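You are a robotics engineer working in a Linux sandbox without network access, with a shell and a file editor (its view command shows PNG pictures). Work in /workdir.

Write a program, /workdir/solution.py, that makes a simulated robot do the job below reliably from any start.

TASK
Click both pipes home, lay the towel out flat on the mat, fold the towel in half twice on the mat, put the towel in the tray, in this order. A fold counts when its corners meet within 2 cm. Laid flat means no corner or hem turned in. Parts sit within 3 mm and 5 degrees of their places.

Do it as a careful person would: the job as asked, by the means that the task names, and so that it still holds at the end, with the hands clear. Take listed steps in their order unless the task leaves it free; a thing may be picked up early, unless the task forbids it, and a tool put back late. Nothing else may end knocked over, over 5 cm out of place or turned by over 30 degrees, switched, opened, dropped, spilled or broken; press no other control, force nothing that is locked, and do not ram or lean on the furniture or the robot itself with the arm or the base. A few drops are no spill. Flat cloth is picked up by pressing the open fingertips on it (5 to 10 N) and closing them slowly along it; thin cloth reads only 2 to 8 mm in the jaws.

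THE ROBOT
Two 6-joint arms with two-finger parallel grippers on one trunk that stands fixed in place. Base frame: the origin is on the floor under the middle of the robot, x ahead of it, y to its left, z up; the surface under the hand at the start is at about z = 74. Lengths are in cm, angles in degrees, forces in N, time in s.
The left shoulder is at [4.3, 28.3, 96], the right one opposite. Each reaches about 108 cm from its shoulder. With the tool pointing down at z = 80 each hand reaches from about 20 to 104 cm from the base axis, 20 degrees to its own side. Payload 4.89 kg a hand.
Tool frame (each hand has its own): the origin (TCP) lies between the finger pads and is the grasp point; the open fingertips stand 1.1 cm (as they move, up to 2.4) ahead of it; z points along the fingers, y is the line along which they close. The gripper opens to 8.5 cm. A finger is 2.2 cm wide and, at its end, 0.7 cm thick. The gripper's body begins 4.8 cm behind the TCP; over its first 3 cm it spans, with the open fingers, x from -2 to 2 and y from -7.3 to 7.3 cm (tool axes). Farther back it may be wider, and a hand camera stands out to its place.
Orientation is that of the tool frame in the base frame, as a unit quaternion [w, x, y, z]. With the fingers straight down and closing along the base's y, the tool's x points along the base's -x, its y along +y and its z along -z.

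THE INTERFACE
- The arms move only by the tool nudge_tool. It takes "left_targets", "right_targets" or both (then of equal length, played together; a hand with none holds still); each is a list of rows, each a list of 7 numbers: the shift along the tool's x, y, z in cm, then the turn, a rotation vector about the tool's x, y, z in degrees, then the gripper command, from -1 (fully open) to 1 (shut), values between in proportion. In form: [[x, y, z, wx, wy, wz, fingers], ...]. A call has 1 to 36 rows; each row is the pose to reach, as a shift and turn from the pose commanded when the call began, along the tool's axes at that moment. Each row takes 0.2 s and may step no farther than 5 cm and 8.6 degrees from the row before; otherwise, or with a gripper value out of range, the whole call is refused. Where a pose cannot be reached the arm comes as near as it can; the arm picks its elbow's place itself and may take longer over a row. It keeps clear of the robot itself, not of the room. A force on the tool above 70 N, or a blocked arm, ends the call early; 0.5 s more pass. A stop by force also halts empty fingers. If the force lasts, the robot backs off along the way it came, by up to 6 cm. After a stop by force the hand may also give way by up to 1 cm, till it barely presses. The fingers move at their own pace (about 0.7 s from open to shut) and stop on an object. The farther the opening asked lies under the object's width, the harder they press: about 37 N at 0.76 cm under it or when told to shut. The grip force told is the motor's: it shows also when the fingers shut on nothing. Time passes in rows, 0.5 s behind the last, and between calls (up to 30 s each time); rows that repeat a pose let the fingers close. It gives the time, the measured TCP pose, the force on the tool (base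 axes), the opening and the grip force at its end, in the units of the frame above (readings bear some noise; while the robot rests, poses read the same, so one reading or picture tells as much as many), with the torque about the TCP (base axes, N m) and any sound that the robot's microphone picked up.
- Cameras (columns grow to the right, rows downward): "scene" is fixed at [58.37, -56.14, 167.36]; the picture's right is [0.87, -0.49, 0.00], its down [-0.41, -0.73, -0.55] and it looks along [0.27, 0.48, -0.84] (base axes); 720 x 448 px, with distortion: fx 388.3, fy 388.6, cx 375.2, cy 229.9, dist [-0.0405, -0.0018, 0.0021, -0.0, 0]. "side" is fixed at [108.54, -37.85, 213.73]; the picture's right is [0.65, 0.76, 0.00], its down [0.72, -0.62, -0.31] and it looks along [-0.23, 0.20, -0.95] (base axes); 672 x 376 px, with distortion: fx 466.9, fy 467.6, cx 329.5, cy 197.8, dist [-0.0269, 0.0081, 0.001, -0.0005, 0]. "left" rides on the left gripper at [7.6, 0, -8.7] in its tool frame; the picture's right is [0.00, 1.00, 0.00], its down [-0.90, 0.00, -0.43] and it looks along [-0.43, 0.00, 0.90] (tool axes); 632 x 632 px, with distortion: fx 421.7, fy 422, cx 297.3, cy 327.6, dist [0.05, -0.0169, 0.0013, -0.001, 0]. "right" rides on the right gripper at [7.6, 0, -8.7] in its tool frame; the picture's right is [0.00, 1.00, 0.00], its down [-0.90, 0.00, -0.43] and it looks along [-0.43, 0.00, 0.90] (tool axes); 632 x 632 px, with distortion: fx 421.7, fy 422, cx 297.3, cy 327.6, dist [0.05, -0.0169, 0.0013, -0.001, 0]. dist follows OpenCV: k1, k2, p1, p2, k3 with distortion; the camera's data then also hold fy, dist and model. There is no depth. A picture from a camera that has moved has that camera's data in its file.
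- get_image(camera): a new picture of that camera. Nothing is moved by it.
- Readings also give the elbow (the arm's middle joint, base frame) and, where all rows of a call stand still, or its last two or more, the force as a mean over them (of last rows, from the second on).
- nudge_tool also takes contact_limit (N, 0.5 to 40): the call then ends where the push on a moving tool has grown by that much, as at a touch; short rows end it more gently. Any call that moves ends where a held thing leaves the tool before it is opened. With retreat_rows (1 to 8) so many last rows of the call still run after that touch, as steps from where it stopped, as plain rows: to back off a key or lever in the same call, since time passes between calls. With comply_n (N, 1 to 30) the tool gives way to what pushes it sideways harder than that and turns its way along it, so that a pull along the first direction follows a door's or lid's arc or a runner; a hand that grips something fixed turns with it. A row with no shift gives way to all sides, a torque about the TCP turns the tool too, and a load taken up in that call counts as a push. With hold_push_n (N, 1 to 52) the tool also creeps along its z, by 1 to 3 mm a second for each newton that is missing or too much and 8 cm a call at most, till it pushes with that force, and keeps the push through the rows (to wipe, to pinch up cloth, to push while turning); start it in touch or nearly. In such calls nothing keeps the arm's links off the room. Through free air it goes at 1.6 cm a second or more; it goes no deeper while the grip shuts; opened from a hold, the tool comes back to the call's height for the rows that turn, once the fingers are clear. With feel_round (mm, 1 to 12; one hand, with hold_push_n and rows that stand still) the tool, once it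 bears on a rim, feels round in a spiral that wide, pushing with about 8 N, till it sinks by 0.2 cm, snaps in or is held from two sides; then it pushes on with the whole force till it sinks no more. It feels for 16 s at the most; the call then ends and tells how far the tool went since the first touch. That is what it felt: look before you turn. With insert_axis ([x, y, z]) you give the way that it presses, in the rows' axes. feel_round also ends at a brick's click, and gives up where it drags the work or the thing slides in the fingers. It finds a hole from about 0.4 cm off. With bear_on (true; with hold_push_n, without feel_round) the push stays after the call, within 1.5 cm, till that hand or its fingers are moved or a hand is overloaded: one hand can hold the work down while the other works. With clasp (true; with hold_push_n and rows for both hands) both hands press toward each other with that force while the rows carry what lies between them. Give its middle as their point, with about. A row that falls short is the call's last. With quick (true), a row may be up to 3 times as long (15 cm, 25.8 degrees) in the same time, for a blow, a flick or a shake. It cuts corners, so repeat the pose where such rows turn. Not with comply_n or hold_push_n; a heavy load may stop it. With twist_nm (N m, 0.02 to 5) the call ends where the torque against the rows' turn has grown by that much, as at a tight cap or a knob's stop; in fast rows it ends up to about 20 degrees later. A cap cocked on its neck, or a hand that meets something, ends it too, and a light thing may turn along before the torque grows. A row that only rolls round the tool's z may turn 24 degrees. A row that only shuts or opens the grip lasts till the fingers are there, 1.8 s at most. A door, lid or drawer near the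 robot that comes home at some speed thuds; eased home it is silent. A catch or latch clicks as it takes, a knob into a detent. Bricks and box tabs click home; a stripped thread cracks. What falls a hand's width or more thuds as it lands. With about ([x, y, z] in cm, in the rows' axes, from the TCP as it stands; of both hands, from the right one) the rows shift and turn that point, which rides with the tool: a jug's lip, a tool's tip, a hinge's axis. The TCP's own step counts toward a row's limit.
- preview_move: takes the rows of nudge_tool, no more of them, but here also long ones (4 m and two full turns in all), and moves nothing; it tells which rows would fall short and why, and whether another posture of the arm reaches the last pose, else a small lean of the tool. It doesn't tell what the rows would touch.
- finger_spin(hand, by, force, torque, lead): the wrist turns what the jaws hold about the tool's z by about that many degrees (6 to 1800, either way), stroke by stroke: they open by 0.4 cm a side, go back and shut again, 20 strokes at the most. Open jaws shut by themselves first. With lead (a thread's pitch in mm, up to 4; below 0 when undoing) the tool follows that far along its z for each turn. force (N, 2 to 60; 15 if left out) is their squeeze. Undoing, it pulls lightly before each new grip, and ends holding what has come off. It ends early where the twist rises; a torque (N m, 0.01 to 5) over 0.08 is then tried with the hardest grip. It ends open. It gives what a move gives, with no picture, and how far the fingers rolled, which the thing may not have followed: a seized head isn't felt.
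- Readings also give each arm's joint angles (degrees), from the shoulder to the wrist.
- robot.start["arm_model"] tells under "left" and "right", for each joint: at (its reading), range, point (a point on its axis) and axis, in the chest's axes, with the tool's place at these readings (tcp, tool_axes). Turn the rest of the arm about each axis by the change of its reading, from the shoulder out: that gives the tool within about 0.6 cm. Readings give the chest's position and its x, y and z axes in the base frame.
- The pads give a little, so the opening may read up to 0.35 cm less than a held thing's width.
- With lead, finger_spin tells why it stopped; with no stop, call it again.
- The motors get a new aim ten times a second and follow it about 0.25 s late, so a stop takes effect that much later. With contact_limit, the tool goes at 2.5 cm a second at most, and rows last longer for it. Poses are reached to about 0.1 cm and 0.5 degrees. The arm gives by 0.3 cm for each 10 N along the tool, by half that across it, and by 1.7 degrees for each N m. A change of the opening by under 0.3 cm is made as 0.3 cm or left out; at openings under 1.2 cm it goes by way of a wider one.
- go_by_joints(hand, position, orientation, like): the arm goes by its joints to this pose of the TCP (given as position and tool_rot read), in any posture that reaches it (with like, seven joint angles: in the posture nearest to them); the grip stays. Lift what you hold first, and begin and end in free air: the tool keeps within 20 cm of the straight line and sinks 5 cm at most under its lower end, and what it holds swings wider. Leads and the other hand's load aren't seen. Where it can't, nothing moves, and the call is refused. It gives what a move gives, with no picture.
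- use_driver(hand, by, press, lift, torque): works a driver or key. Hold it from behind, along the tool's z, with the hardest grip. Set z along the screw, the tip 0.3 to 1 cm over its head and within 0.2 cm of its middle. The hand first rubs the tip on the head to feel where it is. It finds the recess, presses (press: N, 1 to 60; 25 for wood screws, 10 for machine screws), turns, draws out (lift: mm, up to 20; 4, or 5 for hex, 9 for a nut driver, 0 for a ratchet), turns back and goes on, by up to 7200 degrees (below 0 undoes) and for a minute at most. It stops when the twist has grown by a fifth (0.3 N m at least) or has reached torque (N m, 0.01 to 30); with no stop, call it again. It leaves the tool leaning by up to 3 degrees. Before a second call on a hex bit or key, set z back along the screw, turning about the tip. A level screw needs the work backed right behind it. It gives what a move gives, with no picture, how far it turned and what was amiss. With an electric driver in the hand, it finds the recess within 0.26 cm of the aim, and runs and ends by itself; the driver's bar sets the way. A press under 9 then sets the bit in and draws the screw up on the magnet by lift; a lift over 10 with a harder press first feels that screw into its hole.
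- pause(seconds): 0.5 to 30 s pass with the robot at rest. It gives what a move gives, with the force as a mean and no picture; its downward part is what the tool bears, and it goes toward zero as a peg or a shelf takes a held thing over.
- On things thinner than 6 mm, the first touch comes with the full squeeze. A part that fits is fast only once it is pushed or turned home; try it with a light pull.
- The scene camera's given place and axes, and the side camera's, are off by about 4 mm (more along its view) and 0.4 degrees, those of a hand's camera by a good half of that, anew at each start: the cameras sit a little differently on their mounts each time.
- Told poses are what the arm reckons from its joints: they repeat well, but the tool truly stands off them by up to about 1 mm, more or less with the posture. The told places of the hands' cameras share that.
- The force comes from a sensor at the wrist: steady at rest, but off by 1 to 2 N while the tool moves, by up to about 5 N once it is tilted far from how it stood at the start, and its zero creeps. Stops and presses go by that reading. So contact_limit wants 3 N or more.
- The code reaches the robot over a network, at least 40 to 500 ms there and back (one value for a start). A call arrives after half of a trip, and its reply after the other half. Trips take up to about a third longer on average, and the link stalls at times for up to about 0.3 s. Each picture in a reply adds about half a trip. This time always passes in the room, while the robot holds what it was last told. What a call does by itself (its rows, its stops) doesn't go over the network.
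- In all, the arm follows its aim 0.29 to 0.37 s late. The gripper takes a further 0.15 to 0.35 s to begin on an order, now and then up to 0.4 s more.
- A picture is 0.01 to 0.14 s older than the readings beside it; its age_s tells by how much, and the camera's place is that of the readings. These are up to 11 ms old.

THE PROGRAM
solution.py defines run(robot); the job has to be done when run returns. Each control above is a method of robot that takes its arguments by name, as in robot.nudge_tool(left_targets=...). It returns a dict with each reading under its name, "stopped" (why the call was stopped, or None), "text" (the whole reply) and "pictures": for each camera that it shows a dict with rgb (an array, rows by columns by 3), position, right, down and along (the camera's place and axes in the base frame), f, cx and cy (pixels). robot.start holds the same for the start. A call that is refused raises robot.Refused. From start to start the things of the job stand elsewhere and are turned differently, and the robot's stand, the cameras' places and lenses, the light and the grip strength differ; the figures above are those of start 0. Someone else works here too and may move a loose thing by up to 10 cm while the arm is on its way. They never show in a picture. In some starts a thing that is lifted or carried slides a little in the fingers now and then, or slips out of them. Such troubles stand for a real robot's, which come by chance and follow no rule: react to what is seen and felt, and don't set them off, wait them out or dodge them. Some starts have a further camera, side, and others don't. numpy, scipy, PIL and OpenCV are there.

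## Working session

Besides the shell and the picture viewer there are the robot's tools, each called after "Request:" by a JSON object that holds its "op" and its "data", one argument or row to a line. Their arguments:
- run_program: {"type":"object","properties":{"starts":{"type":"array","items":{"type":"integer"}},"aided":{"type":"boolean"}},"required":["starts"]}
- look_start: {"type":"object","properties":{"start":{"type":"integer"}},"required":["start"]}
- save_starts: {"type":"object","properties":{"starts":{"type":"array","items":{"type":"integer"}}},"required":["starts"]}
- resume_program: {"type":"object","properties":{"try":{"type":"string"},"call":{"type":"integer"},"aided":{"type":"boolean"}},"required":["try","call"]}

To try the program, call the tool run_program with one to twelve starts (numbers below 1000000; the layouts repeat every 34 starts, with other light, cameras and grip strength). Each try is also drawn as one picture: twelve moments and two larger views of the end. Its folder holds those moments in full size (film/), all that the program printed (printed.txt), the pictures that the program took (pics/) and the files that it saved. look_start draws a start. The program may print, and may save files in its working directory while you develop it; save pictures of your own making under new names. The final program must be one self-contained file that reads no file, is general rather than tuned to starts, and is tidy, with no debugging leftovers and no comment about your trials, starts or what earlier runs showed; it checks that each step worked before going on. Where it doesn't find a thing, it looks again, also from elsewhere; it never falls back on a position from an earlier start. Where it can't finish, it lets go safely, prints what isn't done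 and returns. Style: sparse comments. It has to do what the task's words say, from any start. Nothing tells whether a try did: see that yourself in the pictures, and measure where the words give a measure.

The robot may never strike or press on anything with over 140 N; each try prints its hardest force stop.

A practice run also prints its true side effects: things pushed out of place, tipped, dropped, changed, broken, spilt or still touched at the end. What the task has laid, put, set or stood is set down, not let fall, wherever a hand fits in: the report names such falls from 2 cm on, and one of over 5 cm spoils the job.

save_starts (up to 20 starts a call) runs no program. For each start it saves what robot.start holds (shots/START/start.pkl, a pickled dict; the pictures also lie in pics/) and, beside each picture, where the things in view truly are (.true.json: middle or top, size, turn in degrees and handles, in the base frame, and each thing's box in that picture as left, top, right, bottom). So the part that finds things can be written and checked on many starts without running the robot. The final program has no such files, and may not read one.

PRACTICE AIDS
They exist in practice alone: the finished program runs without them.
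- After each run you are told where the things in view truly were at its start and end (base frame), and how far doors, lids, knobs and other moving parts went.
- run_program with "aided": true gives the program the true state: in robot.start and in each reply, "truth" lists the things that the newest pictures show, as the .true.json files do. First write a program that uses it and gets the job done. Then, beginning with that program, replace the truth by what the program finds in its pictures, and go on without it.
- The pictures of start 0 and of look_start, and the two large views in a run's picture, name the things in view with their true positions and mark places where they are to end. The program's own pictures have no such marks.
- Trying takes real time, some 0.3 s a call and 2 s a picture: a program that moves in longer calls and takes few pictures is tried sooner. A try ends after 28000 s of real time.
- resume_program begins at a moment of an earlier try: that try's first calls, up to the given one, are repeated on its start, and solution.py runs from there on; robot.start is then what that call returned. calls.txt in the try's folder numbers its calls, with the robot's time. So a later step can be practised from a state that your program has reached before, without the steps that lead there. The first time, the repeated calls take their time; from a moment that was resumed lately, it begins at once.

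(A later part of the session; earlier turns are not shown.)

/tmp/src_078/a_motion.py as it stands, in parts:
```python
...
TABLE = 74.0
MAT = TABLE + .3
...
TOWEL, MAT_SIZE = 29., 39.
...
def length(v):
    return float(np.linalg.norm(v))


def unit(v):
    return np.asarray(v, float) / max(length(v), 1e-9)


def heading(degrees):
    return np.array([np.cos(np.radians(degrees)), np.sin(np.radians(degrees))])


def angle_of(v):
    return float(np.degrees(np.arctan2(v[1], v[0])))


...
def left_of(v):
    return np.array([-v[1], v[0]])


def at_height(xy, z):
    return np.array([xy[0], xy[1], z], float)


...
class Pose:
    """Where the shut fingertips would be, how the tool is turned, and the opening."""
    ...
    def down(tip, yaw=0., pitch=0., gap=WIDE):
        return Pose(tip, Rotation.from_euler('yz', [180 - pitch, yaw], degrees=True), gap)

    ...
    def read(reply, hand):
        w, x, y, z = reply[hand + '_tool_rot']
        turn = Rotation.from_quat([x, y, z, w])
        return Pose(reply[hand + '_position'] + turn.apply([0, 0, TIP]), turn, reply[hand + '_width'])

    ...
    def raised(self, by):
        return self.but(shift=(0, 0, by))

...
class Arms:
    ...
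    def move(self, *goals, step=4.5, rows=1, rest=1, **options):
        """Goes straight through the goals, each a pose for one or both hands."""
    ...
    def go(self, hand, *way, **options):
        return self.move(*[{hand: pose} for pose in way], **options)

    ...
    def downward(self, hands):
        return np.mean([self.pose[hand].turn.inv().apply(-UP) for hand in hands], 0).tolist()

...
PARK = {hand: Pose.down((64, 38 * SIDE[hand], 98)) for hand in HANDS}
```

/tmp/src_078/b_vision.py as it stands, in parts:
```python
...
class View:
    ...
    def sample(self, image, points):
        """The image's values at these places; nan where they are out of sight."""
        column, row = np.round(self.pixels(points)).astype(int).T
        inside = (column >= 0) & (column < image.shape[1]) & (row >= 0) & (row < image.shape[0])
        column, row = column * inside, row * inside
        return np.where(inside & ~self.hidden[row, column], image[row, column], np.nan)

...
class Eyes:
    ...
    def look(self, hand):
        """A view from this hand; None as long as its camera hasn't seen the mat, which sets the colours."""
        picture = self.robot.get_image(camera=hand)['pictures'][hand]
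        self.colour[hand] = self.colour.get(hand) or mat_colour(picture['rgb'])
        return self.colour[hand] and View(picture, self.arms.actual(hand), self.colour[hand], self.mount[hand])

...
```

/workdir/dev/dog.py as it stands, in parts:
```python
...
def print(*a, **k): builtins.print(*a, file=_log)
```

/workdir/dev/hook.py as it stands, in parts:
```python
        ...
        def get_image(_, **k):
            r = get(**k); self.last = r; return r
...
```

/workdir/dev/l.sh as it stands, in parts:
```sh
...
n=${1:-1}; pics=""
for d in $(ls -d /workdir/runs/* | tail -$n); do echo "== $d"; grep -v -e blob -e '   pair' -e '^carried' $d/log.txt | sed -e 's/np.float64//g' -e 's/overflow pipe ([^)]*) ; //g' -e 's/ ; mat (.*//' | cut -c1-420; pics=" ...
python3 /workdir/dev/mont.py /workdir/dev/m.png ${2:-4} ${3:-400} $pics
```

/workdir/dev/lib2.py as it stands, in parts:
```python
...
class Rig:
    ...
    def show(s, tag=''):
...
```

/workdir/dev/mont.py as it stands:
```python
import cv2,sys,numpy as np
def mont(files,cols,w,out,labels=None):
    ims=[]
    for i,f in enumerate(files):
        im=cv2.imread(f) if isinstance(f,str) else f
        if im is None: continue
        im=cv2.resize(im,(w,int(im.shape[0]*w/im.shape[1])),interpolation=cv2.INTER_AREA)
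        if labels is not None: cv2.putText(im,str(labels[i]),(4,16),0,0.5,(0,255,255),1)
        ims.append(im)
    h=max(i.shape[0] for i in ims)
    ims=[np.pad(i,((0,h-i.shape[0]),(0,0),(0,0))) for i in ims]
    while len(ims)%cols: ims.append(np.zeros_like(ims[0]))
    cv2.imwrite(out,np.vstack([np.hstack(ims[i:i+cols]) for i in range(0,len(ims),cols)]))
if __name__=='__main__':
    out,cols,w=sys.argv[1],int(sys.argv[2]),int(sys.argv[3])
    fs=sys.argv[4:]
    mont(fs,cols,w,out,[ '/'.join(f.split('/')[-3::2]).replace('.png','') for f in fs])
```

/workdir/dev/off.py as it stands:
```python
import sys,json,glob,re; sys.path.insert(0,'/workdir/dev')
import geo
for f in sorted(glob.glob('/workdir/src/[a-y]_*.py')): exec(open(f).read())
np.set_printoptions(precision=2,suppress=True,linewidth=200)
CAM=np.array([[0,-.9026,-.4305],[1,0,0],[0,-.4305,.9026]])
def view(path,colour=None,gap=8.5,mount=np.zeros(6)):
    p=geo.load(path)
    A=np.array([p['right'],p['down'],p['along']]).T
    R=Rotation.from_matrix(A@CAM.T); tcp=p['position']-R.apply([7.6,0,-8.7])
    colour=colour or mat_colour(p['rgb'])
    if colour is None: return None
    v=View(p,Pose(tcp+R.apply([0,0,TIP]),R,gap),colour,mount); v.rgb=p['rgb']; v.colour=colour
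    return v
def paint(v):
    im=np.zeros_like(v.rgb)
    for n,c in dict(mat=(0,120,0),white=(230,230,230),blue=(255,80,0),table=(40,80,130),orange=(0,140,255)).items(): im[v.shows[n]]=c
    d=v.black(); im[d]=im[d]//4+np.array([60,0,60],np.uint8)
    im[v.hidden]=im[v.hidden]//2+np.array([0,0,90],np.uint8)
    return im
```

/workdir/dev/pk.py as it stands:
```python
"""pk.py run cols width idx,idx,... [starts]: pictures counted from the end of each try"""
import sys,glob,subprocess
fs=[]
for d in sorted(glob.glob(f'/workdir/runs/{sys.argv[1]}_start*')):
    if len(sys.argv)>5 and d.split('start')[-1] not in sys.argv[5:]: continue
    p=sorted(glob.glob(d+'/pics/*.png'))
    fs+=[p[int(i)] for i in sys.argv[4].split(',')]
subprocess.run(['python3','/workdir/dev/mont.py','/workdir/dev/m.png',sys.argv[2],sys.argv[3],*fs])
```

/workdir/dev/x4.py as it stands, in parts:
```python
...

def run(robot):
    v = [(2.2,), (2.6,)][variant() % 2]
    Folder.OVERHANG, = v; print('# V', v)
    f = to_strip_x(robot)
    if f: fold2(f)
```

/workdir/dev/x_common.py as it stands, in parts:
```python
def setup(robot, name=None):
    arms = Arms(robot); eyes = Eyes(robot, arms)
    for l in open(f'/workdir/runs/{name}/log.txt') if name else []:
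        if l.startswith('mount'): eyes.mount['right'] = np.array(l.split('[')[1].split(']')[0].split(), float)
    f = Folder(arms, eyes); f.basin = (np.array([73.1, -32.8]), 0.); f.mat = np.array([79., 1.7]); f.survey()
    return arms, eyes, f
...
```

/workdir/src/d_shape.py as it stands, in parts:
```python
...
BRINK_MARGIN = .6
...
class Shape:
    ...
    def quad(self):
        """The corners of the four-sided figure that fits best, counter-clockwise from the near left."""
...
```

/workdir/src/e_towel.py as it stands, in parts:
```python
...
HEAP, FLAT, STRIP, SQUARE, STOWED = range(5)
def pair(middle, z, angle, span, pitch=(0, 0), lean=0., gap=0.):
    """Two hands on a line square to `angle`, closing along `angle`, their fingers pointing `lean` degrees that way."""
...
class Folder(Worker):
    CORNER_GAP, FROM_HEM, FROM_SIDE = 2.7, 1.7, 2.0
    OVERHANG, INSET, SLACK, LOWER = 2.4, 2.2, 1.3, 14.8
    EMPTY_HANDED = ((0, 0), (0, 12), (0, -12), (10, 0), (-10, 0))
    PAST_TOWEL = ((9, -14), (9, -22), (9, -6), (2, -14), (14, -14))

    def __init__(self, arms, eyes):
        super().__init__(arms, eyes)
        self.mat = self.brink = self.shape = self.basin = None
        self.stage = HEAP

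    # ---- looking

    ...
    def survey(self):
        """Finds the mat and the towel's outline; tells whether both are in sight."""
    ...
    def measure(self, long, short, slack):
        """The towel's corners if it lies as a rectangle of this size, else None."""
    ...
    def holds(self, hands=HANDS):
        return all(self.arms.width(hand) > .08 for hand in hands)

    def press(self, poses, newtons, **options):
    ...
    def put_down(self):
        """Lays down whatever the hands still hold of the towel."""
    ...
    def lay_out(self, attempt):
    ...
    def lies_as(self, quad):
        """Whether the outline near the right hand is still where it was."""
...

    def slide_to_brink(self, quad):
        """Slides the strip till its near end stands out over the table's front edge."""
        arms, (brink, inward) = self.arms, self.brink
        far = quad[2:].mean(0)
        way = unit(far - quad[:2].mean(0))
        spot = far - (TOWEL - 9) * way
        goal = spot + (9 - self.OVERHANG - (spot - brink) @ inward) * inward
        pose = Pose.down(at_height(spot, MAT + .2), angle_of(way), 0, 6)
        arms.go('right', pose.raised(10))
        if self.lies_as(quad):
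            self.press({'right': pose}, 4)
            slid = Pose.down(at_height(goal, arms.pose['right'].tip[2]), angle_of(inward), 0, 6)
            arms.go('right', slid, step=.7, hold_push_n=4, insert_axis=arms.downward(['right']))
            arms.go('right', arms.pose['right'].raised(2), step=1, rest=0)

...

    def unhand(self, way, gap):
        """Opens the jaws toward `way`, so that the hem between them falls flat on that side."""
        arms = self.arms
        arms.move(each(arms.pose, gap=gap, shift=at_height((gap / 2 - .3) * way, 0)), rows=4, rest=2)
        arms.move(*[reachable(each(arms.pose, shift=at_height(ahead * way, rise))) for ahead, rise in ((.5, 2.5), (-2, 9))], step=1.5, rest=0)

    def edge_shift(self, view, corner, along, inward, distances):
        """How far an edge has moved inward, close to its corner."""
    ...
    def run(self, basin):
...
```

```bash
cd /workdir; python3 dev/s2.py 083
```

```text
112 V (2.6,) pre [-0.4  0.2] droop 1.3/2.5 w0.35/0.32 grip [ 2.2 -0.1 -1.1] e0.45@10.93 e0.25@11.6 SQ 2.1 L 13.5 [ 0.0 -0.3  0.2] [ 1.1 -0.1  0.3] [-0.2 -0.2  2.0] st[0.8 0.2] top [-0.1 -0.1] 4 1.0
113 V (2.6,) pre [-0.3  0.2] droop 0.8/1.5 w0.27/0.27 grip [ 0.2  0.5 -0.2] e0.1@11.04 SQ 1.1 L 14.2 [ 0.2 -0.4  0.4] [0.6 0.6 0.4] [-0.2  0.5  0.6] st[0.4 0.3] top [-0.1  0.3] 0 1.0
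114 V (2.6,) pre [0.0 0.3] droop 0.9/1.4 w0.24/0.28 grip [ 0.0  0.0 -0.1] e0.45@11.03 e0.2@11.7 SQ 1.2 L 14.6 [ 0.0 -0.2  0.4] [0.0 1.0 0.3] [-0.6  0.7  0.4] st[0.4 0.1] top [-0.   0.4] 2 1.0
115 V (2.6,) pre [-0.3  0.1] droop 0.5/1.6 w0.0/0.31 grip [-0.2  0.9 -0.1] droop 0.6/1.6 w0.0/0.27 grip [-0.1  0.9  0.0] droop 0.3/1.1 w0.0/0.31 grip [-0.2  1.0  0.0] top [-7.7  0.4] 2 1.0
116 V (2.2,) pre [0.0 0.3] droop 1.0/1.3 w0.23/0.23 grip [ 0.3  0.0 -0.2] e1.25@11.28 e0.05@13.15 SQ 1.5 L 13.6 [-0.1 -0.5  0.2] [ 1.4 -0.4 -0.1] [ 0.1 -0.7  0.5] st[0.7 0.2] top [-0.5 -0.5] -4 1.0
117 V (2.6,) pre [-0.2  0.3] droop 1.1/1.3 w1.12/0.24 grip [-0.1  0.2  0.0] e0.35@11.08 e0.15@11.61 SQ 1.2 L 14.6 [ 0.1 -0.3  0.6] [-0.1 -0.1  0.7] [-1.0 -0.1  0.7] st[0.3 0.1] top [-0.9 -0.5] -2 1.0
118 V (2.2,) pre [-0.4  0.2] droop 0.0/0.4 w0.24/0.24 grip [ 0.2  0.0 -0.2] e0.03@11.67 SQ 0.7 L 14.6 [-0.1 -0.3  0.4] [-0.1  0.1  0.5] [-0.4  0.0  0.6] st[0.3 0.1] top [-0.1  0.1] -4 1.0
119 V (2.6,) pre [-0.3  0.3] droop 1.5/2.4 w0.0/0.23 grip [ 2.3 -0.1 -1.0] droop 1.2/2.0 w0.0/0.36 grip [ 0.9  0.2 -0.5] droop 1.5/2.0 w0.0/0.26 grip [ 1.1  0.4 -0.5] top [-7.8  0.5] 0 1.0
120 V (2.2,) pre [-0.3  0.2] droop 0.5/0.8 w0.27/0.24 grip [ 0.1 -0.1 -0.1] e0.75@11.45 e0.75@12.58 e-0.45@13.7 SQ 2.4 L 13.1 [ 0.2 -0.2  0.3] [2.4 0.4 0.0] [0.7 0.0 0.4] st[0.6 0.1] top [-0.4 -0.1] 0 1.0
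121 V (2.2,) lay out 1 pairs 2 area 762 lay out 2 pairs 2 area 781 pre [-0.1  0.4] droop 1.2/1.4 w1.05/0.24 grip [ 0.3  0.2 -0.2] e0.8@11.3 e0.25@12.5 SQ 1.5 L 13.6 [ 0.1 -0.2  0.3] [ 1.5 -0.2  0.3] [1.0 0.3 0.5] st[0.5 0.2] top [-0.1 -0.2] -4 1.0
122 V (2.2,) pre [-0.6  0.5] droop 0.4/1.8 w0.24/0.24 grip [-0.3  0.3  0.0] e0.95@11.59 e0.5@13.01 e-0.45@13.76 SQ 2.2 L 13.3 [ 0.3 -0.1  0.2] [ 2.2 -0.1  0.0] [ 0.7 -0.3  0.4] st[0.7 0.1] top [-0.1 -0.4] 0 1.0
123 V (2.2,) pre [-0.1  0.1] droop 0.2/1.2 w0.25/0.25 grip [ 0.2  0.1 -0.1] e0.15@11.45 SQ 0.6 L 14.5 [-0.1 -0.4  0.4] [0.0 0.0 0.5] [-0.2  0.1  0.6] st[0.3 0.1] top [-0.2  0. ] 2 1.0
```

```bash
cd /workdir; python3 dev/pk.py 083 4 400 -7,-6,-4,-2 120 122 >/dev/null; cp dev/m.png dev/m2.png;  python3 dev/pk.py 083 4 400 -4,-3,-2,-1 115; python3 - <<'E'
import cv2,numpy as np
cv2.imwrite('/workdir/dev/m.png',np.vstack([cv2.imread('/workdir/dev/m2.png'),cv2.imread('/workdir/dev/m.png')]))
E
for s in 120; do awk '/^at brink/{on=1} on' runs/083_start$s/log.txt | sed -E "s/, 'top'.*//; s/ F\[[^]]*\]//g; s/diag.*//" | grep -v blob | cut -c1-170; done; grep -E "^measure|^at brink|^pinched" runs/083_start115/log.txt | tail -7 | cut -c1-200
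```

```text
at brink t 183.9 | l [57.78, 4.0, 73.6] w5.05 | r [57.75, -6.35, 73.65] w5.0  
pinched t 188.3 | l [57.34, 4.01, 74.9] w0.27 | r [57.37, -6.33, 74.98] w0.24  
      TRUTH 188.3 towel ([[84.7, -8.3, 75.3], [56.6, -7.9, 75.3], [56.7, -8.0, 75.2], [84.5, -8.0, 75.0]]
carried t 190.9 | l [64.55, 4.04, 82.05] w0.27 | r [64.58, -6.27, 82.06] w0.24  
# held 1.75
carried t 193.0 | l [71.29, 4.14, 85.7] w0.27 | r [71.51, -6.16, 85.66] w0.24  
      TRUTH 193.0 towel ([[84.7, -8.3, 75.3], [71.5, -7.6, 86.4], [71.4, -7.8, 86.5], [84.6, -8.0, 75.0]]
# shift [-0.3 -0.2 -0.3 -0.2 -0.2 -0.1 -0.1 -0.  -0. ]
# shift [ 0.1  0.  -0.  -0.  -0.  -0. ]
# shift [-2.8 -2.9 -2.9 -2.9 -2.8 -2.8 -2.8 -2.7 -2.8]
carried t 196.5 | l [82.03, 4.11, 76.32] w0.27 | r [82.15, -6.21, 76.35] w0.24  
      TRUTH 196.5 towel ([[84.8, -8.3, 75.1], [82.3, -7.6, 77.0], [82.3, -7.8, 77.2], [84.6, -8.1, 74.7]]
# shift [ 0. -0. -0. -0.]
# shift [-0.1 -0.2 -0.2 -0.3 -0.3 -0.3]
# shift [-1.  -0.9 -0.8 -0.8 -0.7 -0.7 -0.6 -0.6]
# excess 0.75 radius 11.45 back 11.45
carried t 198.9 | l [77.47, 4.19, 83.03] w0.27 | r [77.6, -6.16, 83.08] w0.24  
carried t 200.7 | l [71.61, 3.83, 86.78] w0.27 | r [71.75, -6.4, 86.8] w0.24  
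      TRUTH 200.7 towel ([[84.7, -8.3, 75.3], [71.8, -7.8, 87.5], [71.7, -8.0, 87.6], [84.6, -8.1, 74.9]]
# shift [-0.1 -0.1 -0.1 -0.1 -0.1 -0.  -0.   0.   0.1]
# shift [0.2 0.2 0.1 0.1 0.1 0.1]
# shift [-1.9 -2.  -2.  -1.9 -1.9 -1.9 -1.8 -1.8 -1.8]
carried t 204.6 | l [82.09, 4.04, 76.27] w0.27 | r [82.23, -6.23, 76.28] w0.24  
      TRUTH 204.6 towel ([[84.8, -8.3, 74.8], [82.4, -7.7, 77.0], [82.4, -7.9, 77.1], [84.7, -8.1, 74.5]]
# shift [ 0. -0.  0. -0.]
# shift [-0.2 -0.2 -0.3 -0.3 -0.3 -0.3]
# shift [-0.8 -1.  -0.9 -0.8 -0.8 -0.8 -0.7 -0.7 -0.7]
# excess 0.75 radius 12.58 back 12.58
carried t 207.1 | l [78.24, 4.08, 83.92] w0.27 | r [78.39, -6.25, 83.9] w0.24  
carried t 209.1 | l [71.76, 3.78, 87.9] w0.27 | r [71.95, -6.51, 87.96] w0.24  
      TRUTH 209.1 towel ([[84.8, -8.3, 75.3], [72.0, -7.9, 88.7], [71.9, -8.1, 88.8], [84.6, -8.1, 74.9]]
# shift [-0.1 -0.1 -0.1 -0.1 -0.  -0.   0.   0.   0.1]
# shift [0.3 0.3 0.2 0.2 0.2 0.2]
# shift [-0.9 -0.9 -0.9 -0.9 -0.8 -0.8 -0.8 -0.8 -0.7]
carried t 213.4 | l [82.05, 3.99, 76.33] w0.27 | r [82.17, -6.22, 76.31] w0.24  
      TRUTH 213.4 towel ([[84.8, -8.3, 75.0], [82.4, -7.7, 77.0], [82.3, -7.8, 77.1], [84.6, -8.1, 74.6]]
# shift [0.  0.1 0.  0.1]
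# shift [-0.1 -0.1 -0.2 -0.2 -0.2 -0.2]
# shift [0.4 0.4 0.4 0.4 0.4 0.4 0.5 0.5 0.6]
# excess -0.45 radius 13.7 back 13.7
      TRUTH 221.8 towel ([[84.8, -8.3, 74.7], [87.0, -7.7, 74.4], [85.3, -8.1, 74.8], [84.6, -8.1, 74.4]]
measure [[71.4, 6.5], [71.5, -8.4], [87.1, -8.2], [86.4, 6.4]] sides [14.9 15.6 14.6 15.1] 
measure [[71.4, 6.5], [71.5, -8.4], [87.1, -8.2], [86.4, 6.4]] sides [14.9 15.6 14.6 15.1] 
# top [-0.4 -0.1] 0 1.0
measure [[58.2, 6.4], [58.2, -8.2], [84.2, -8.0], [83.7, 6.6]] sides [14.6 26.  14.6 25.5] diag 29.7 29.5 strays [0.2 0.1] area 376
at brink t 200.4 | l [57.62, 4.24, 73.53] F[-2.6, 0.5, 0.8] w4.99 | r [57.69, -5.93, 73.65] F[-1.2, 4.5, -0.7] w4.99  
pinched t 204.8 | l [57.13, 4.22, 74.86] F[-2.2, 0.5, 1.1] w0.0 | r [57.28, -5.98, 74.93] F[-0.7, 4.5, -0.2] w0.27  
measure [[58.2, 6.4], [58.2, -8.2], [84.2, -8.0], [83.7, 6.7]] sides [14.6 26.  14.7 25.5] diag 29.7 29.5 strays [0.2 0.1] area 377
measure [[58.2, 6.4], [58.2, -8.2], [84.2, -8.0], [83.7, 6.7]] sides [14.6 26.  14.7 25.5] diag 29.7 29.5 strays [0.2 0.1] area 377
at brink t 220.8 | l [57.59, 4.19, 73.56] F[-2.7, 0.7, 0.7] w4.95 | r [57.6, -5.98, 73.64] F[-0.9, 4.3, -0.8] w4.95  
pinched t 225.2 | l [57.15, 4.23, 74.87] F[-2.4, 0.7, 1.3] w0.0 | r [57.23, -6.01, 74.97] F[-0.8, 4.8, -0.2] w0.31  
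```

View /workdir/dev/m.png

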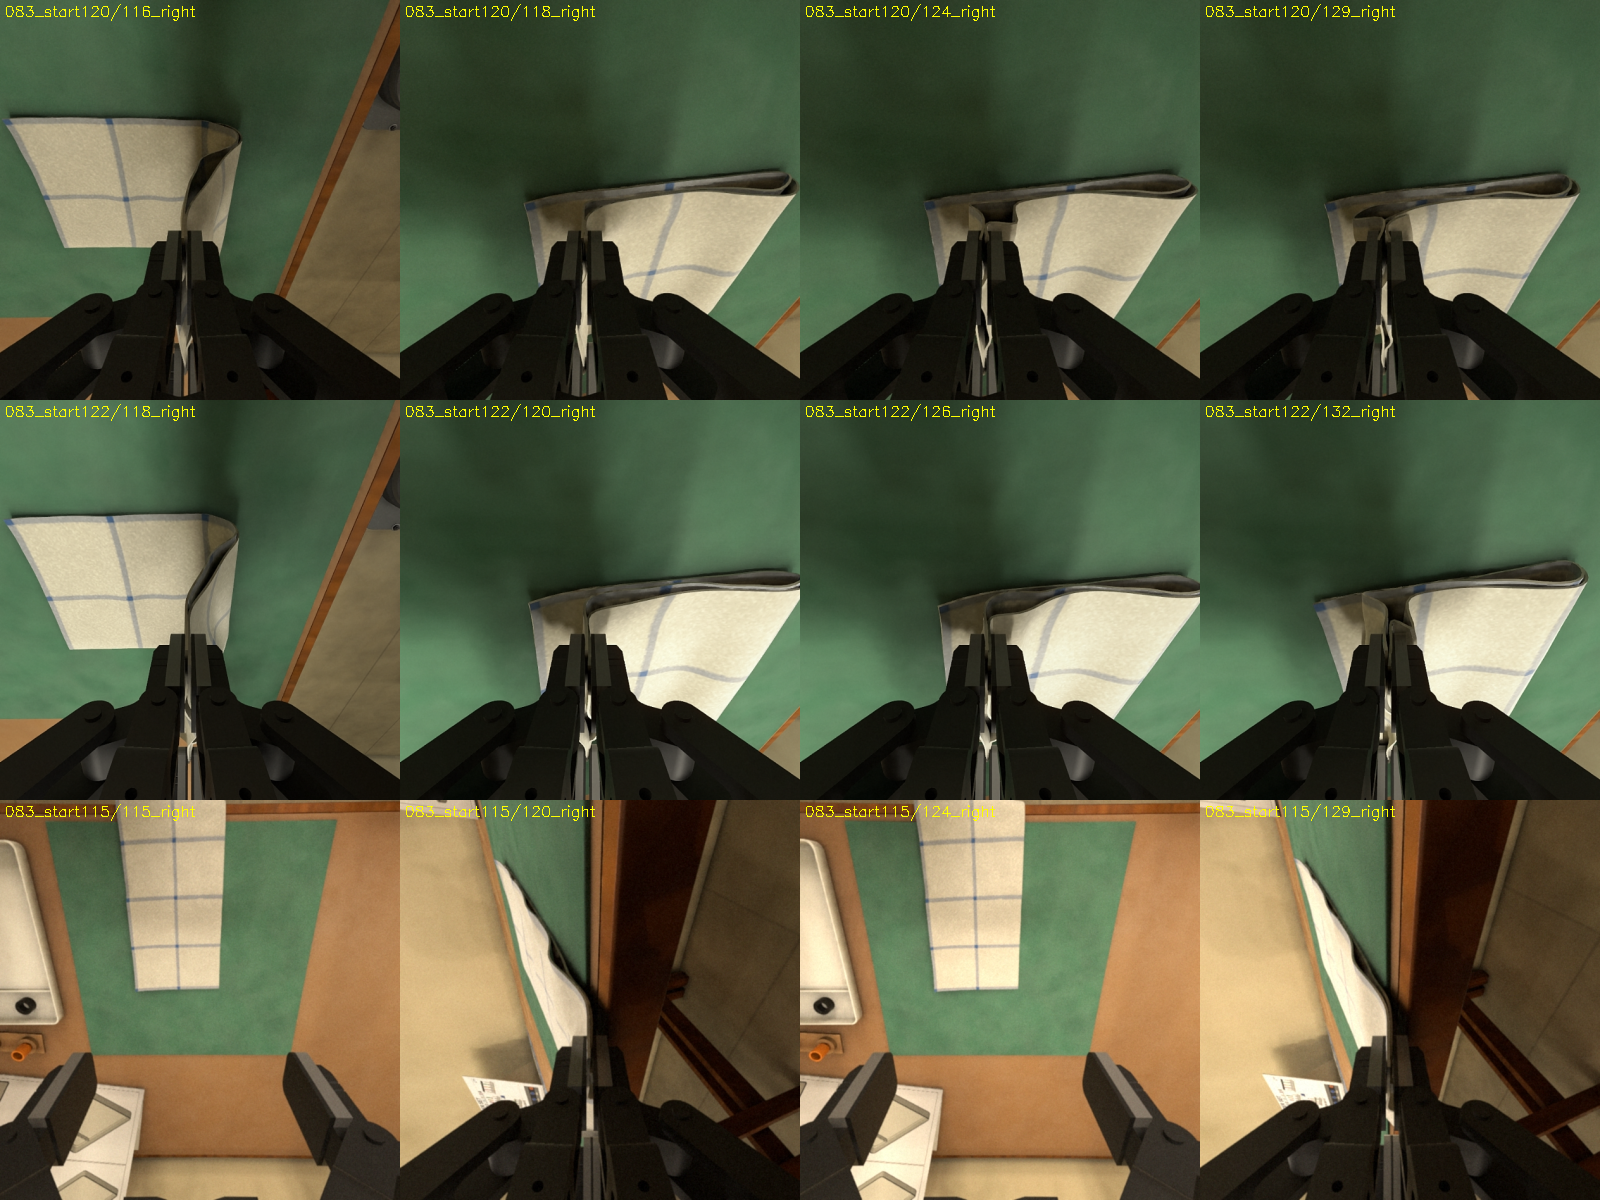

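```bash
cd /workdir; cat > dev/cr.py <<'E'
import sys,ast
exec(open('/workdir/dev/off.py').read())
import warnings; warnings.simplefilter('ignore')
for d in sorted(glob.glob(f'/workdir/runs/{sys.argv[1]}_start*')):
    P=sorted(glob.glob(d+'/pics/*right.png')); log=open(d+'/log.txt').read()
    col=view(P[0]).colour
    mount=np.array(re.search(r'mount \[(.*?)\]',log).group(1).split(),float)
    T=[np.array(ast.literal_eval(m)) for m in re.findall(r"towel \((\[\[.*?\]\])",log)]; C=T[-1]
    out=[]
    for p in P[-9:]:
        v=view(p,col,0,mount)
        if not (v.hand.tip[2]<77 and v.hand.tip[0]>78): continue
        xs=np.arange(-11,-3.5,.05); r=[]
        for dy in np.arange(1.5,5,.5):
            b=v.sample(v.tint[...,1],[(C[3,0]+x,C[3,1]+dy,MAT+1.1) for x in xs]); b=gaussian_filter1d(np.nan_to_num(b-np.nanmedian(b)),4)
            r.append(xs[b.argmax()]+7.25)
        out.append(f'{np.median(r):.1f}({np.ptp(r):.1f}) tip {v.hand.tip[0]-C[3,0]:.1f}')
    ups=[]
    for m in re.finditer(r"carried.* r (\[.*?\]).*\n +TRUTH.*towel \((\[\[.*?\]\])",log):
        t=np.array(ast.literal_eval(m.group(1))); c=np.array(ast.literal_eval(m.group(2)))
        if 84<t[2]<89 and 68<t[0]<75 and not ups: ups=[c[1]-t,c[2]-t]
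    print(d[-3:],*ups,*out,'| inner',round(C[1,0]-C[3,0],1),'outer',round(C[2,0]-C[3,0],1),re.findall(r'radius ([\d.]+)',log))
E
python3 dev/cr.py 083
```

```text
112 [ 0.15 -1.71  2.51] [-0.05 -2.01  0.31] 0.8(2.0) tip -3.3 1.3(2.2) tip -3.1 | inner 1.1 outer -0.2 ['10.93', '11.6']
113 [ 0.11 -1.48  1.54] [-0.09 -0.98  1.54] 0.8(0.7) tip -2.6 | inner 0.6 outer -0.2 ['11.04']
114 [ 0.02 -1.44  1.4 ] [ 0.02 -1.34  1.5 ] -0.3(0.1) tip -3.4 -0.2(0.2) tip -3.5 | inner 0.0 outer -0.6 ['11.03', '11.7']
115 | inner -28.9 outer -29.1 []Traceback (most recent call last):
  File "/workdir/dev/cr.py", line 6, in <module>
    col=view(P[0]).colour
        ^^^^^^^^^^^^^^^^^
AttributeError: 'NoneType' object has no attribute 'colour'
```

```bash
cd /workdir; sed -i 's/col=view(P\[0\]).colour/col=next(v for v in map(view,P) if v).colour/' dev/cr.py; python3 dev/cr.py 083
```

```text
112 [ 0.15 -1.71  2.51] [-0.05 -2.01  0.31] 0.8(2.0) tip -3.3 1.3(2.2) tip -3.1 | inner 1.1 outer -0.2 ['10.93', '11.6']
113 [ 0.11 -1.48  1.54] [-0.09 -0.98  1.54] 0.8(0.7) tip -2.6 | inner 0.6 outer -0.2 ['11.04']
114 [ 0.02 -1.44  1.4 ] [ 0.02 -1.34  1.5 ] -0.3(0.1) tip -3.4 -0.2(0.2) tip -3.5 | inner 0.0 outer -0.6 ['11.03', '11.7']
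115 | inner -28.9 outer -29.1 []
116 [ 0.09 -1.58  0.96] [-0.01 -1.58  0.86] -0.6(0.1) tip -2.8 0.2(1.3) tip -3.0 | inner 1.4 outer 0.1 ['11.28', '13.15']
117 [-0.02 -2.07  0.91] [-0.12 -1.97  1.21] -0.4(0.2) tip -3.1 -0.1(0.3) tip -3.0 | inner -0.1 outer -1.0 ['11.08', '11.61']
118 [ 0.08 -1.99  0.62] [-0.02 -1.99  0.72] 0.8(0.4) tip -1.7 | inner -0.1 outer -0.4 ['11.67']
119 | inner -28.8 outer -27.7 []
120 [-0.01 -1.44  0.74] [-0.11 -1.64  0.84] 0.1(0.2) tip -2.5 0.9(1.2) tip -2.4 1.0(4.5) tip -2.5 | inner 2.4 outer 0.7 ['11.45', '12.58', '13.7']
121 [ 0.09 -1.68  1.39] [-0.01 -1.58  1.29] 1.1(0.1) tip -2.0 1.7(1.9) tip -2.0 | inner 1.5 outer 1.0 ['11.3', '12.5']
122 [ 0.09 -1.82  1.56] [-0.01 -1.42  1.96] 0.2(0.1) tip -3.2 0.8(1.2) tip -3.0 1.0(2.3) tip -3.1 | inner 2.2 outer 0.7 ['11.59', '13.01', '13.76']
123 [ 0.08 -1.8   1.78] [-0.02 -1.8   1.78] 0.4(0.2) tip -2.9 | inner 0.0 outer -0.2 ['11.45']
```

```bash
cd /workdir; sed -E "s/, 'top'.*//; s/ F\[[^]]*\]//g; s/strays/st/; s/np.float64//g; s/(overflow|tray|pipe holder|mat|wet|leaflet)[^;]*;//g" runs/083_start121/log.txt | grep -E "^#|^measure|span|corner |towel|^carried|^pinched" | head -48 | cut -c1-190; ls runs/083_start121/pics | grep png | tr '\n' ' '
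```

```text
# V (2.2,)
      TRUTH 5.0   towel ([[74.4, 43.0, 74.1], [81.9, 38.4, 74.1], [79.9, 20.9, 74.5], [66.4, 36.3, 74.2]]
# lay out 0 pairs 1 area 275
 corner right [79.9 20.8] (array([79.9, 20.9]), 84, {'left': (12.3), 'right': (9.3)})
pinched t 40.8 | r [78.03, 22.89, 76.01] w0.17  
      TRUTH 43.5 towel ([[74.4, 42.9, 74.1], [81.9, 38.4, 74.1], [78.6, 20.5, 76.1], [66.4, 36.3, 74.2]]
 corner left [66.4 36.4] (array([66.3, 36.3]), 26, {'left': (3.9000000000000004), 'right': (10.600000000000001)})
      TRUTH 58.4 towel ([[76.6, 42.1, 74.1], [82.3, 36.5, 74.1], [77.4, 11.7, 76.7], [66.6, 36.1, 74.2]]
 corner left [66.3 36.3] (array([66.5, 36.2]), 27, {'left': (13.9), 'right': (11.700000000000001)})
pinched t 73.7 | l [68.81, 35.08, 75.86] w0.17 | r [76.65, 14.37, 76.43] w0.17  
carried t 78.1  
span 22.1
carried t 83.1  
carried t 87.7 | l [67.29, 12.83, 75.37] w0.17 | r [67.61, -9.42, 75.38] w0.17  
      TRUTH 98.7 towel ([[89.4, 17.7, 74.8], [94.0, -10.2, 74.7], [64.9, -13.0, 74.4], [65.4, 15.6, 74.4]]
measure [[64.1, 14.5], [65.3, -13.7], [94.0, -10.8], [92.2, 14.8]] sides [28.2 28.8 25.7 28.1] diag 39.1 39.2 st [1.6 2.6] area 762
# lay out 1 pairs 2 area 762
 corner right [ 94.  -10.3] (array([ 94. , -10.2]), 94, {'left': (23.700000000000003), 'right': (14.600000000000001)})
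pinched t 115.7 | r [91.92, -8.94, 76.1] w0.17  
      TRUTH 119.3 towel ([[89.5, 17.9, 74.8], [93.5, -10.0, 75.4], [66.5, -14.2, 74.4], [64.5, 14.7, 74.4]]
 corner left [ 64.9 -13.4] (array([ 66.4, -14.4]), 95, {'left': (12.700000000000001), 'right': 29.0})
      TRUTH 128.9 towel ([[89.5, 17.9, 74.8], [94.8, -10.4, 74.4], [66.5, -14.2, 74.4], [64.5, 14.7, 74.4]]
measure [[64.0, 14.3], [66.9, -14.7], [95.3, -10.9], [92.5, 14.6]] sides [29.2 28.7 25.6 28.5] diag 40.2 39.0 st [1.5 2.9] area 781
# lay out 2 pairs 2 area 781
 corner right [ 66.5 -14.5] (array([ 66.5, -14.4]), 2, {'left': (28.200000000000003), 'right': (15.700000000000001)})
pinched t 143.7 | r [68.1, -12.27, 76.1] w0.17  
      TRUTH 146.1 towel ([[89.7, 17.5, 74.8], [94.7, -10.9, 74.4], [66.4, -12.5, 75.6], [63.4, 13.4, 74.4]]
 corner left [64.7 14.6] (array([63.4, 13.6]), 6, {'left': (13.200000000000001), 'right': (20.200000000000003)})
      TRUTH 147.8 towel ([[89.7, 17.5, 74.8], [94.7, -10.9, 74.4], [66.4, -12.4, 75.6], [63.4, 13.4, 74.4]]
 corner left [63.4 13.6] (array([63.4, 13.5]), 7, {'left': (14.5), 'right': (20.3)})
pinched t 163.6 | l [65.43, 11.77, 75.97] w0.17 | r [68.1, -12.26, 76.1] w0.17  
carried t 167.2  
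span 23.4
carried t 172.6  
carried t 177.2 | l [67.41, 13.53, 75.34] w0.17 | r [67.36, -10.04, 75.41] w0.17  
      TRUTH 187.8 towel ([[94.4, 17.2, 74.8], [94.0, -11.8, 74.4], [65.1, -12.5, 74.4], [65.3, 16.5, 74.4]]
measure [[65.2, 16.3], [65.2, -13.2], [94.1, -12.2], [94.4, 16.8]] sides [29.5 28.9 29.  29.3] diag 40.6 41.9 st [0.6 0.2] area 849
      TRUTH 202.6 towel ([[94.3, 17.2, 74.7], [94.6, -12.2, 74.4], [65.0, -12.5, 74.4], [64.8, 16.6, 74.4]]
measure [[64.8, 16.4], [65.3, -13.1], [94.4, -12.4], [94.2, 16.9]] sides [29.6 29.1 29.3 29.4] diag 41.3 41.7 st [0.5 0.2] area 860
measure [[64.8, 16.4], [65.3, -13.1], [94.4, -12.4], [94.2, 16.9]] sides [29.6 29.1 29.3 29.4] diag 41.3 41.7 st [0.5 0.2] area 860
pinched t 219.5 | l [79.58, 14.66, 75.73] w0.2 | r [79.57, -10.72, 75.59] w0.24  
carried t 225.5 | l [89.88, -14.7, 89.91] w0.2 | r [64.59, -14.78, 89.81] w0.24  
carried t 230.2 | l [89.91, 5.23, 75.59] w0.2 | r [64.62, 5.28, 75.74] w0.24  
      TRUTH 235.4 towel ([[92.3, -8.0, 75.3], [63.2, -8.1, 74.7], [63.1, -7.7, 74.6], [92.2, -7.7, 75.0]]
# brink (array([57.50743484,  6.0079813 ]), array([0.99999946, 0.00104661]))
measure [[62.6, 6.6], [62.9, -8.1], [92.5, -8.2], [92.2, 6.5]] sides [14.7 29.6 14.7 29.6] diag 33.4 32.7 st [0.4 0.4] area 435
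      TRUTH 259.8 towel ([[84.4, -7.9, 75.3], [55.5, -8.1, 72.8], [55.4, -7.7, 72.6], [84.2, -7.6, 75.0]]
measure [[58.3, 6.6], [58.3, -8.1], [84.5, -8.1], [84.1, 6.6]] sides [14.7 26.1 14.7 25.8] diag 30.0 29.7 st [0.2 0.2] area 382
000_left.png 000_right.png 000_scene.png 000_side.png 003_right.png 006_right.png 009_right.png 011_right.png 014_left.png 016_left.png 020_right.png 029_left.png 041_left.png 063_right.png 067_right.png 075_left.png 083_right.png 086_right.png 095_left.png 097_left.png 117_right.png 127_right.png 130_right.png 143_right.png 147_right.png 149_right.png 158_right.png 163_right.png 166_right.png 168_right.png 171_right.png 174_right.png 178_right.png 
```

```bash
cd /workdir; python3 dev/mont.py dev/m.png 4 400 runs/083_start121/pics/{063_right,067_right,075_left,083_right}.png $(ls runs/079_start119/pics/*.png | sed -n '12,16p' | tail -4); sed -n 66,84p runs/083_start121/calls.txt | cut -c1-150; grep -B3 -A8 "corner left \[ 64.9" runs/083_start121/log.txt | cut -c1-220
```

```text
66 133.9 s nudge_tool
67 134.1 s get_image
68 135.9 s nudge_tool
69 137.6 s nudge_tool
70 139.1 s nudge_tool
71 142.3 s nudge_tool
72 143.7 s nudge_tool
73 146.1 s nudge_tool
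74 146.4 s get_image
75 147.8 s nudge_tool
76 148.0 s get_image
77 150.2 s nudge_tool
78 152.0 s nudge_tool
79 153.4 s nudge_tool
80 161.6 s nudge_tool
81 163.6 s nudge_tool
82 167.2 s nudge_tool
83 170.0 s nudge_tool
84 172.6 s nudge_tool
      TRUTH 119.3 towel ([[89.5, 17.9, 74.8], [93.5, -10.0, 75.4], [66.5, -14.2, 74.4], [64.5, 14.7, 74.4]], 'top', 77.5, 'D', [28.2, 27.3, 29.0, 25.2, 39.5, 38.1])
   blob [74.5  1.9] 413 0.093 1.0 False
   blob [ 54.5 -12.3] 34 0.0 1.0 False
 corner left [ 64.9 -13.4] (array([ 66.4, -14.4]), 95, {'left': np.float64(12.700000000000001), 'right': 29.0})
      TRUTH 128.9 towel ([[89.5, 17.9, 74.8], [94.8, -10.4, 74.4], [66.5, -14.2, 74.4], [64.5, 14.7, 74.4]], 'top', 77.5, 'D', [28.8, 28.6, 29.0, 25.2, 39.5, 39.3])
   blob [125.7 -22.3] 382 0.0 1.0 False
   blob [79.5  1.5] 781 0.115 1.0 True
measure [[64.0, 14.3], [66.9, -14.7], [95.3, -10.9], [92.5, 14.6]] sides [29.2 28.7 25.6 28.5] diag 40.2 39.0 strays [1.5 2.9] area 781
   pair [89.4 17.6] [64.7 14.6] hem 26 wind 34 doubt 3 4 rank 41
   pair [64.7 14.6] [ 66.5 -14.5] hem 29 wind 5 doubt 4 0 rank 48
# lay out 2 pairs 2 area 781
   blob [110.8 -20.1] 88 0.0 1.0 False
```

View /workdir/dev/m.png

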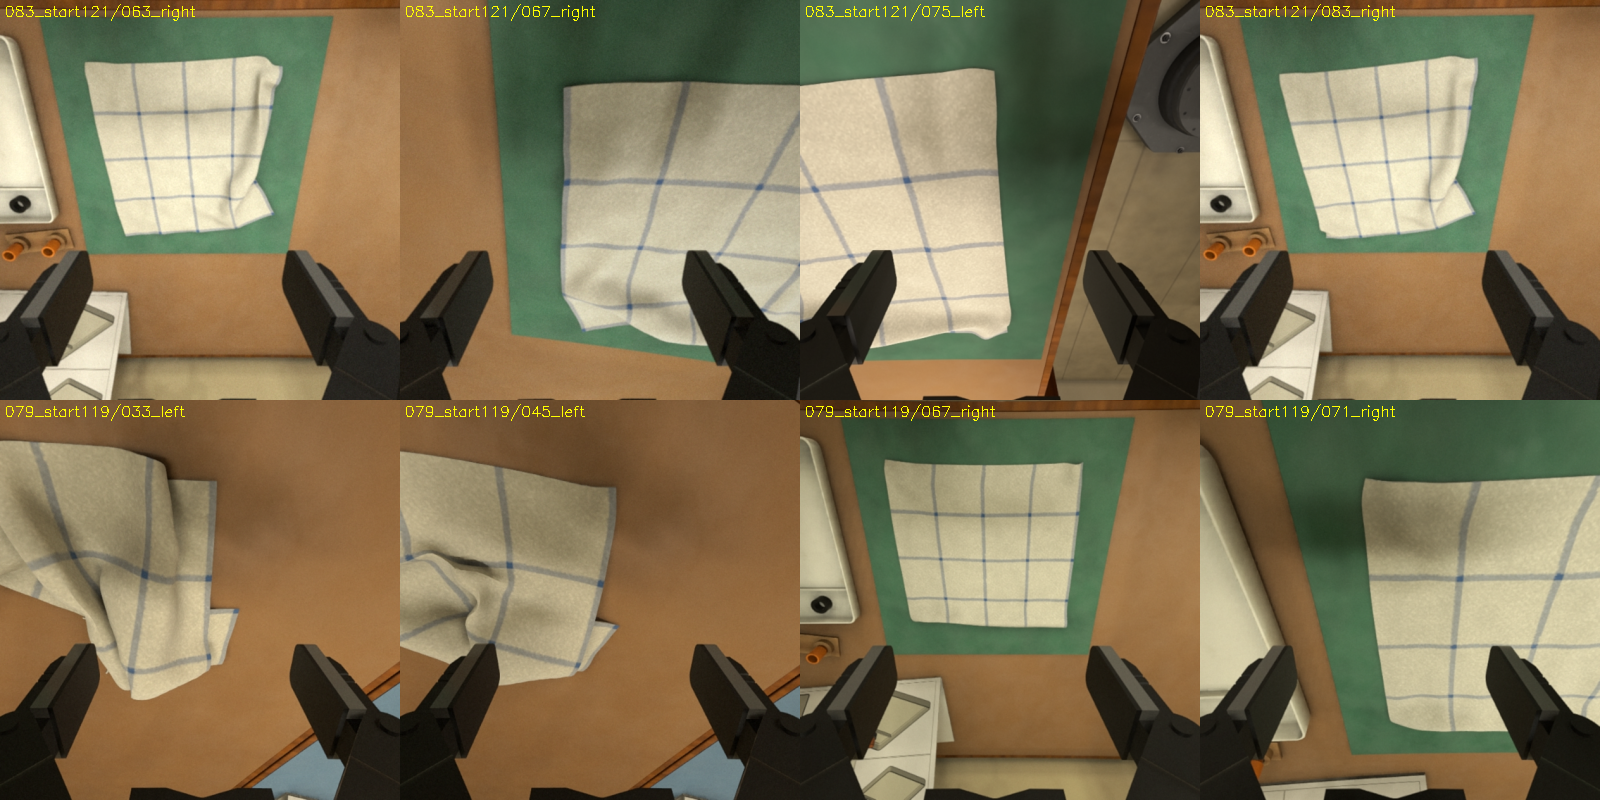

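```bash
cd /workdir; python3 - <<'E'
p='src/e_towel.py'; s=open(p).read()
a=s.index("    def slide_to_brink("); b=s.index("    def unhand(")
s=s[:a]+'''    def slide(self, spot, way, goal):
        """Presses on the strip and slides it, turning `way` square to the table's edge."""
        arms = self.arms
        self.press({'right': Pose.down(at_height(spot, MAT + .2), angle_of(way), 0, 6)}, 4)
        slid = Pose.down(at_height(goal, arms.pose['right'].tip[2]), angle_of(self.brink[1]), 0, 6)
        arms.go('right', slid, step=.7, hold_push_n=4, insert_axis=arms.downward(['right']))
        arms.go('right', arms.pose['right'].raised(2), step=1, rest=0)

    def slide_to_brink(self, quad):
        """Slides the strip till its near end stands out over the table's front edge."""
        (brink, inward), way = self.brink, left_of(unit(quad[1] - quad[0]))
        spot = quad[:2].mean(0) + 9 * way
        self.arms.go('right', Pose.down(at_height(spot, MAT + 10), angle_of(way), 0, 6))
        if self.lies_as(quad):
            self.slide(spot, way, spot + (9 - self.overhangs[0] - (spot - brink) @ inward) * inward)

    def overhanging(self):
        """The corners of the strip if it lies ready at the table's edge, else None."""
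        quad, (brink, inward) = self.measure(TOWEL - self.overhangs[0] - BRINK_MARGIN, TOWEL / 2, 1.3), self.brink
        return None if quad is None or np.abs((quad[:2] - brink) @ inward).max() > BRINK_MARGIN + .6 else quad

    def take_end(self, middle, span):
        """Lifts the drooping end with the lower fingers, shuts on both layers and turns the hands upright."""
        arms, inward = self.arms, self.brink[1]

        def lower_finger(ahead, rise, gap, lean=68):
            ahead, rise = np.array([ahead, rise]) + gap / 2 * heading(lean)
            return pair(middle + ahead * inward, TABLE + rise, angle_of(inward), span, (22, 18), lean, gap)

        apart = pair(middle, 92, angle_of(inward), 36, (20, 20), 0, 5)
        arms.move(apart, lower_finger(-7, 6, 5, 45), lower_finger(-5, -2.9, 5), rest=0)
        arms.move(lower_finger(-.55, -2.9, 5), step=1, rest=0, contact_limit=5)
        arms.show('at brink')
        course = ((-.65, -1.4, 4), (-1.2, .1, 3), (-1, .9, 2.4), (-.3, .9, 2), (-.3, .9, 0))
        arms.move(*[lower_finger(*place) for place in course], rows=3, rest=3)
        arms.show('pinched')
        self.eyes.look('left')
        if self.holds():
            return self.carry(lower_finger(2.3, 4, 0, 50), lower_finger(7, 8, 0, 20), step=1.8, rest=0)
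        arms.move(lower_finger(-.3, .9, 3), lower_finger(-5, .9, 3), lower_finger(-6, 12, 4, 30), apart)
        arms.move({'left': PARK['left'], 'right': Pose.down(at_height(middle + 7 * inward, MAT + 10), angle_of(inward), 0, 6)})
        self.slide(middle + 7 * inward, inward, middle + (7 + self.overhangs[0] - self.overhangs[1]) * inward)
        self.overhangs = np.roll(self.overhangs, -1)
        return False

    def fold_again(self, quad):
        """Takes the overhanging end of the strip and lays it over onto the far end, again if it lands amiss."""
        (brink, inward), near, corner = self.brink, quad[:2].mean(0), quad[2]
        way, across = unit(quad[2:].mean(0) - near), unit(quad[3] - quad[2])
        span, radius = length(quad[0] - quad[1]) - 2 * self.INSET, self.RADIUS
        if not self.take_end(near - (near - brink) @ inward * inward, span):
            return

        def over(elevation, lean):
            ahead, rise = radius * heading(elevation) if elevation else (radius + .5, 2)
            middle = corner + (ahead - TOWEL / 2) * way + (self.INSET - .2 + span / 2) * across
            return pair(middle, MAT + rise, angle_of(across) - 90, span, (24, 14), lean)

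        for tries_left in (1, 0):
            if not self.carry(over(83, 0), step=1.8):
                return
            corner = self.corner_near(self.eyes.look('right'), corner, way, across)
            if not self.carry(over(50, -6), over(29, -10), over(0, -12), step=1.5):
                return
            view = self.eyes.look('right')
            overshoot = self.overshoot(view, self.corner_near(view, corner, way, across), way, across)
            print('# excess', round(overshoot, 2), 'radius', round(radius, 2), 'back', round(radius, 2))
            if abs(overshoot) < 1 or not tries_left:
                break
            self.carry(over(29, -10), over(50, -6), step=1.8, rest=0)
            radius -= float(np.clip(overshoot, -2, 2))
        self.unhand(way, 3)

    def corner_near(self, view, corner, way, across):
        corner = corner - way * self.edge_shift(view, corner, across, -way, np.arange(1.5, 5, .4))
        return corner + across * self.edge_shift(view, corner, -way, across, np.arange(.7, 2.3, .3))

    def overshoot(self, view, corner, way, across):
        """How far the flap reaches past the far corner, by the blue line that crosses its middle."""
        offsets, found = np.arange(-3.5, 3.5, .05), []
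        for distance in np.arange(1.5, 5, .5):
            places = [at_height(corner + (offset - TOWEL / 4) * way + distance * across, MAT + 1.1) for offset in offsets]
            blueness = view.sample(view.tint[..., 1], places)
            blueness = gaussian_filter1d(np.nan_to_num(blueness - np.median(blueness[np.isfinite(blueness)])), 4)
            if blueness.max() > .05:
                found.append(offsets[blueness.argmax()] - .5)
        print('# line', np.round(found, 1))
        return float(np.median(found)) if len(found) > 3 and np.std(found) < .6 else 0.

'''+s[b:]
s=s.replace("OVERHANG, INSET, SLACK, LOWER = 2.4, 2.2, 1.3, 14.8","INSET, RADIUS = 2.2, 11.4")
s=s.replace("        self.stage = HEAP\n\n    # ---- looking","        self.stage, self.overhangs = HEAP, np.array([2.35, 1.9, 2.7])\n\n    # ---- looking")
open(p,'w').write(s)
open('dev/x5.py','w').write('''def run(robot):
    arms, eyes, f = setup(robot, '079_start119')
    carry = f.carry
    def spy(*way, **o):
        ok = carry(*way, **o)
        if arms.pose['left'].tip[2] > 100: f.eyes.look('right'); robot.get_image(camera='scene')
        return ok
    f.carry = spy
    f.lay_out(0); f.put_down(); f.survey(); f.measure(TOWEL, TOWEL, 1)
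''')
E
python3 dev/at.py 079 119; dev/mk.sh 900 src/[a-y]_*.py dev/hook.py dev/x_common.py dev/x_c2.py dev/x5.py
```

```text
119 call 50 area 775; 119 call 76 area 794; 119 call 85 area 778; 119 call 94 area 784; 119 call 122 area 791; 119 call 131 area 772; 
```

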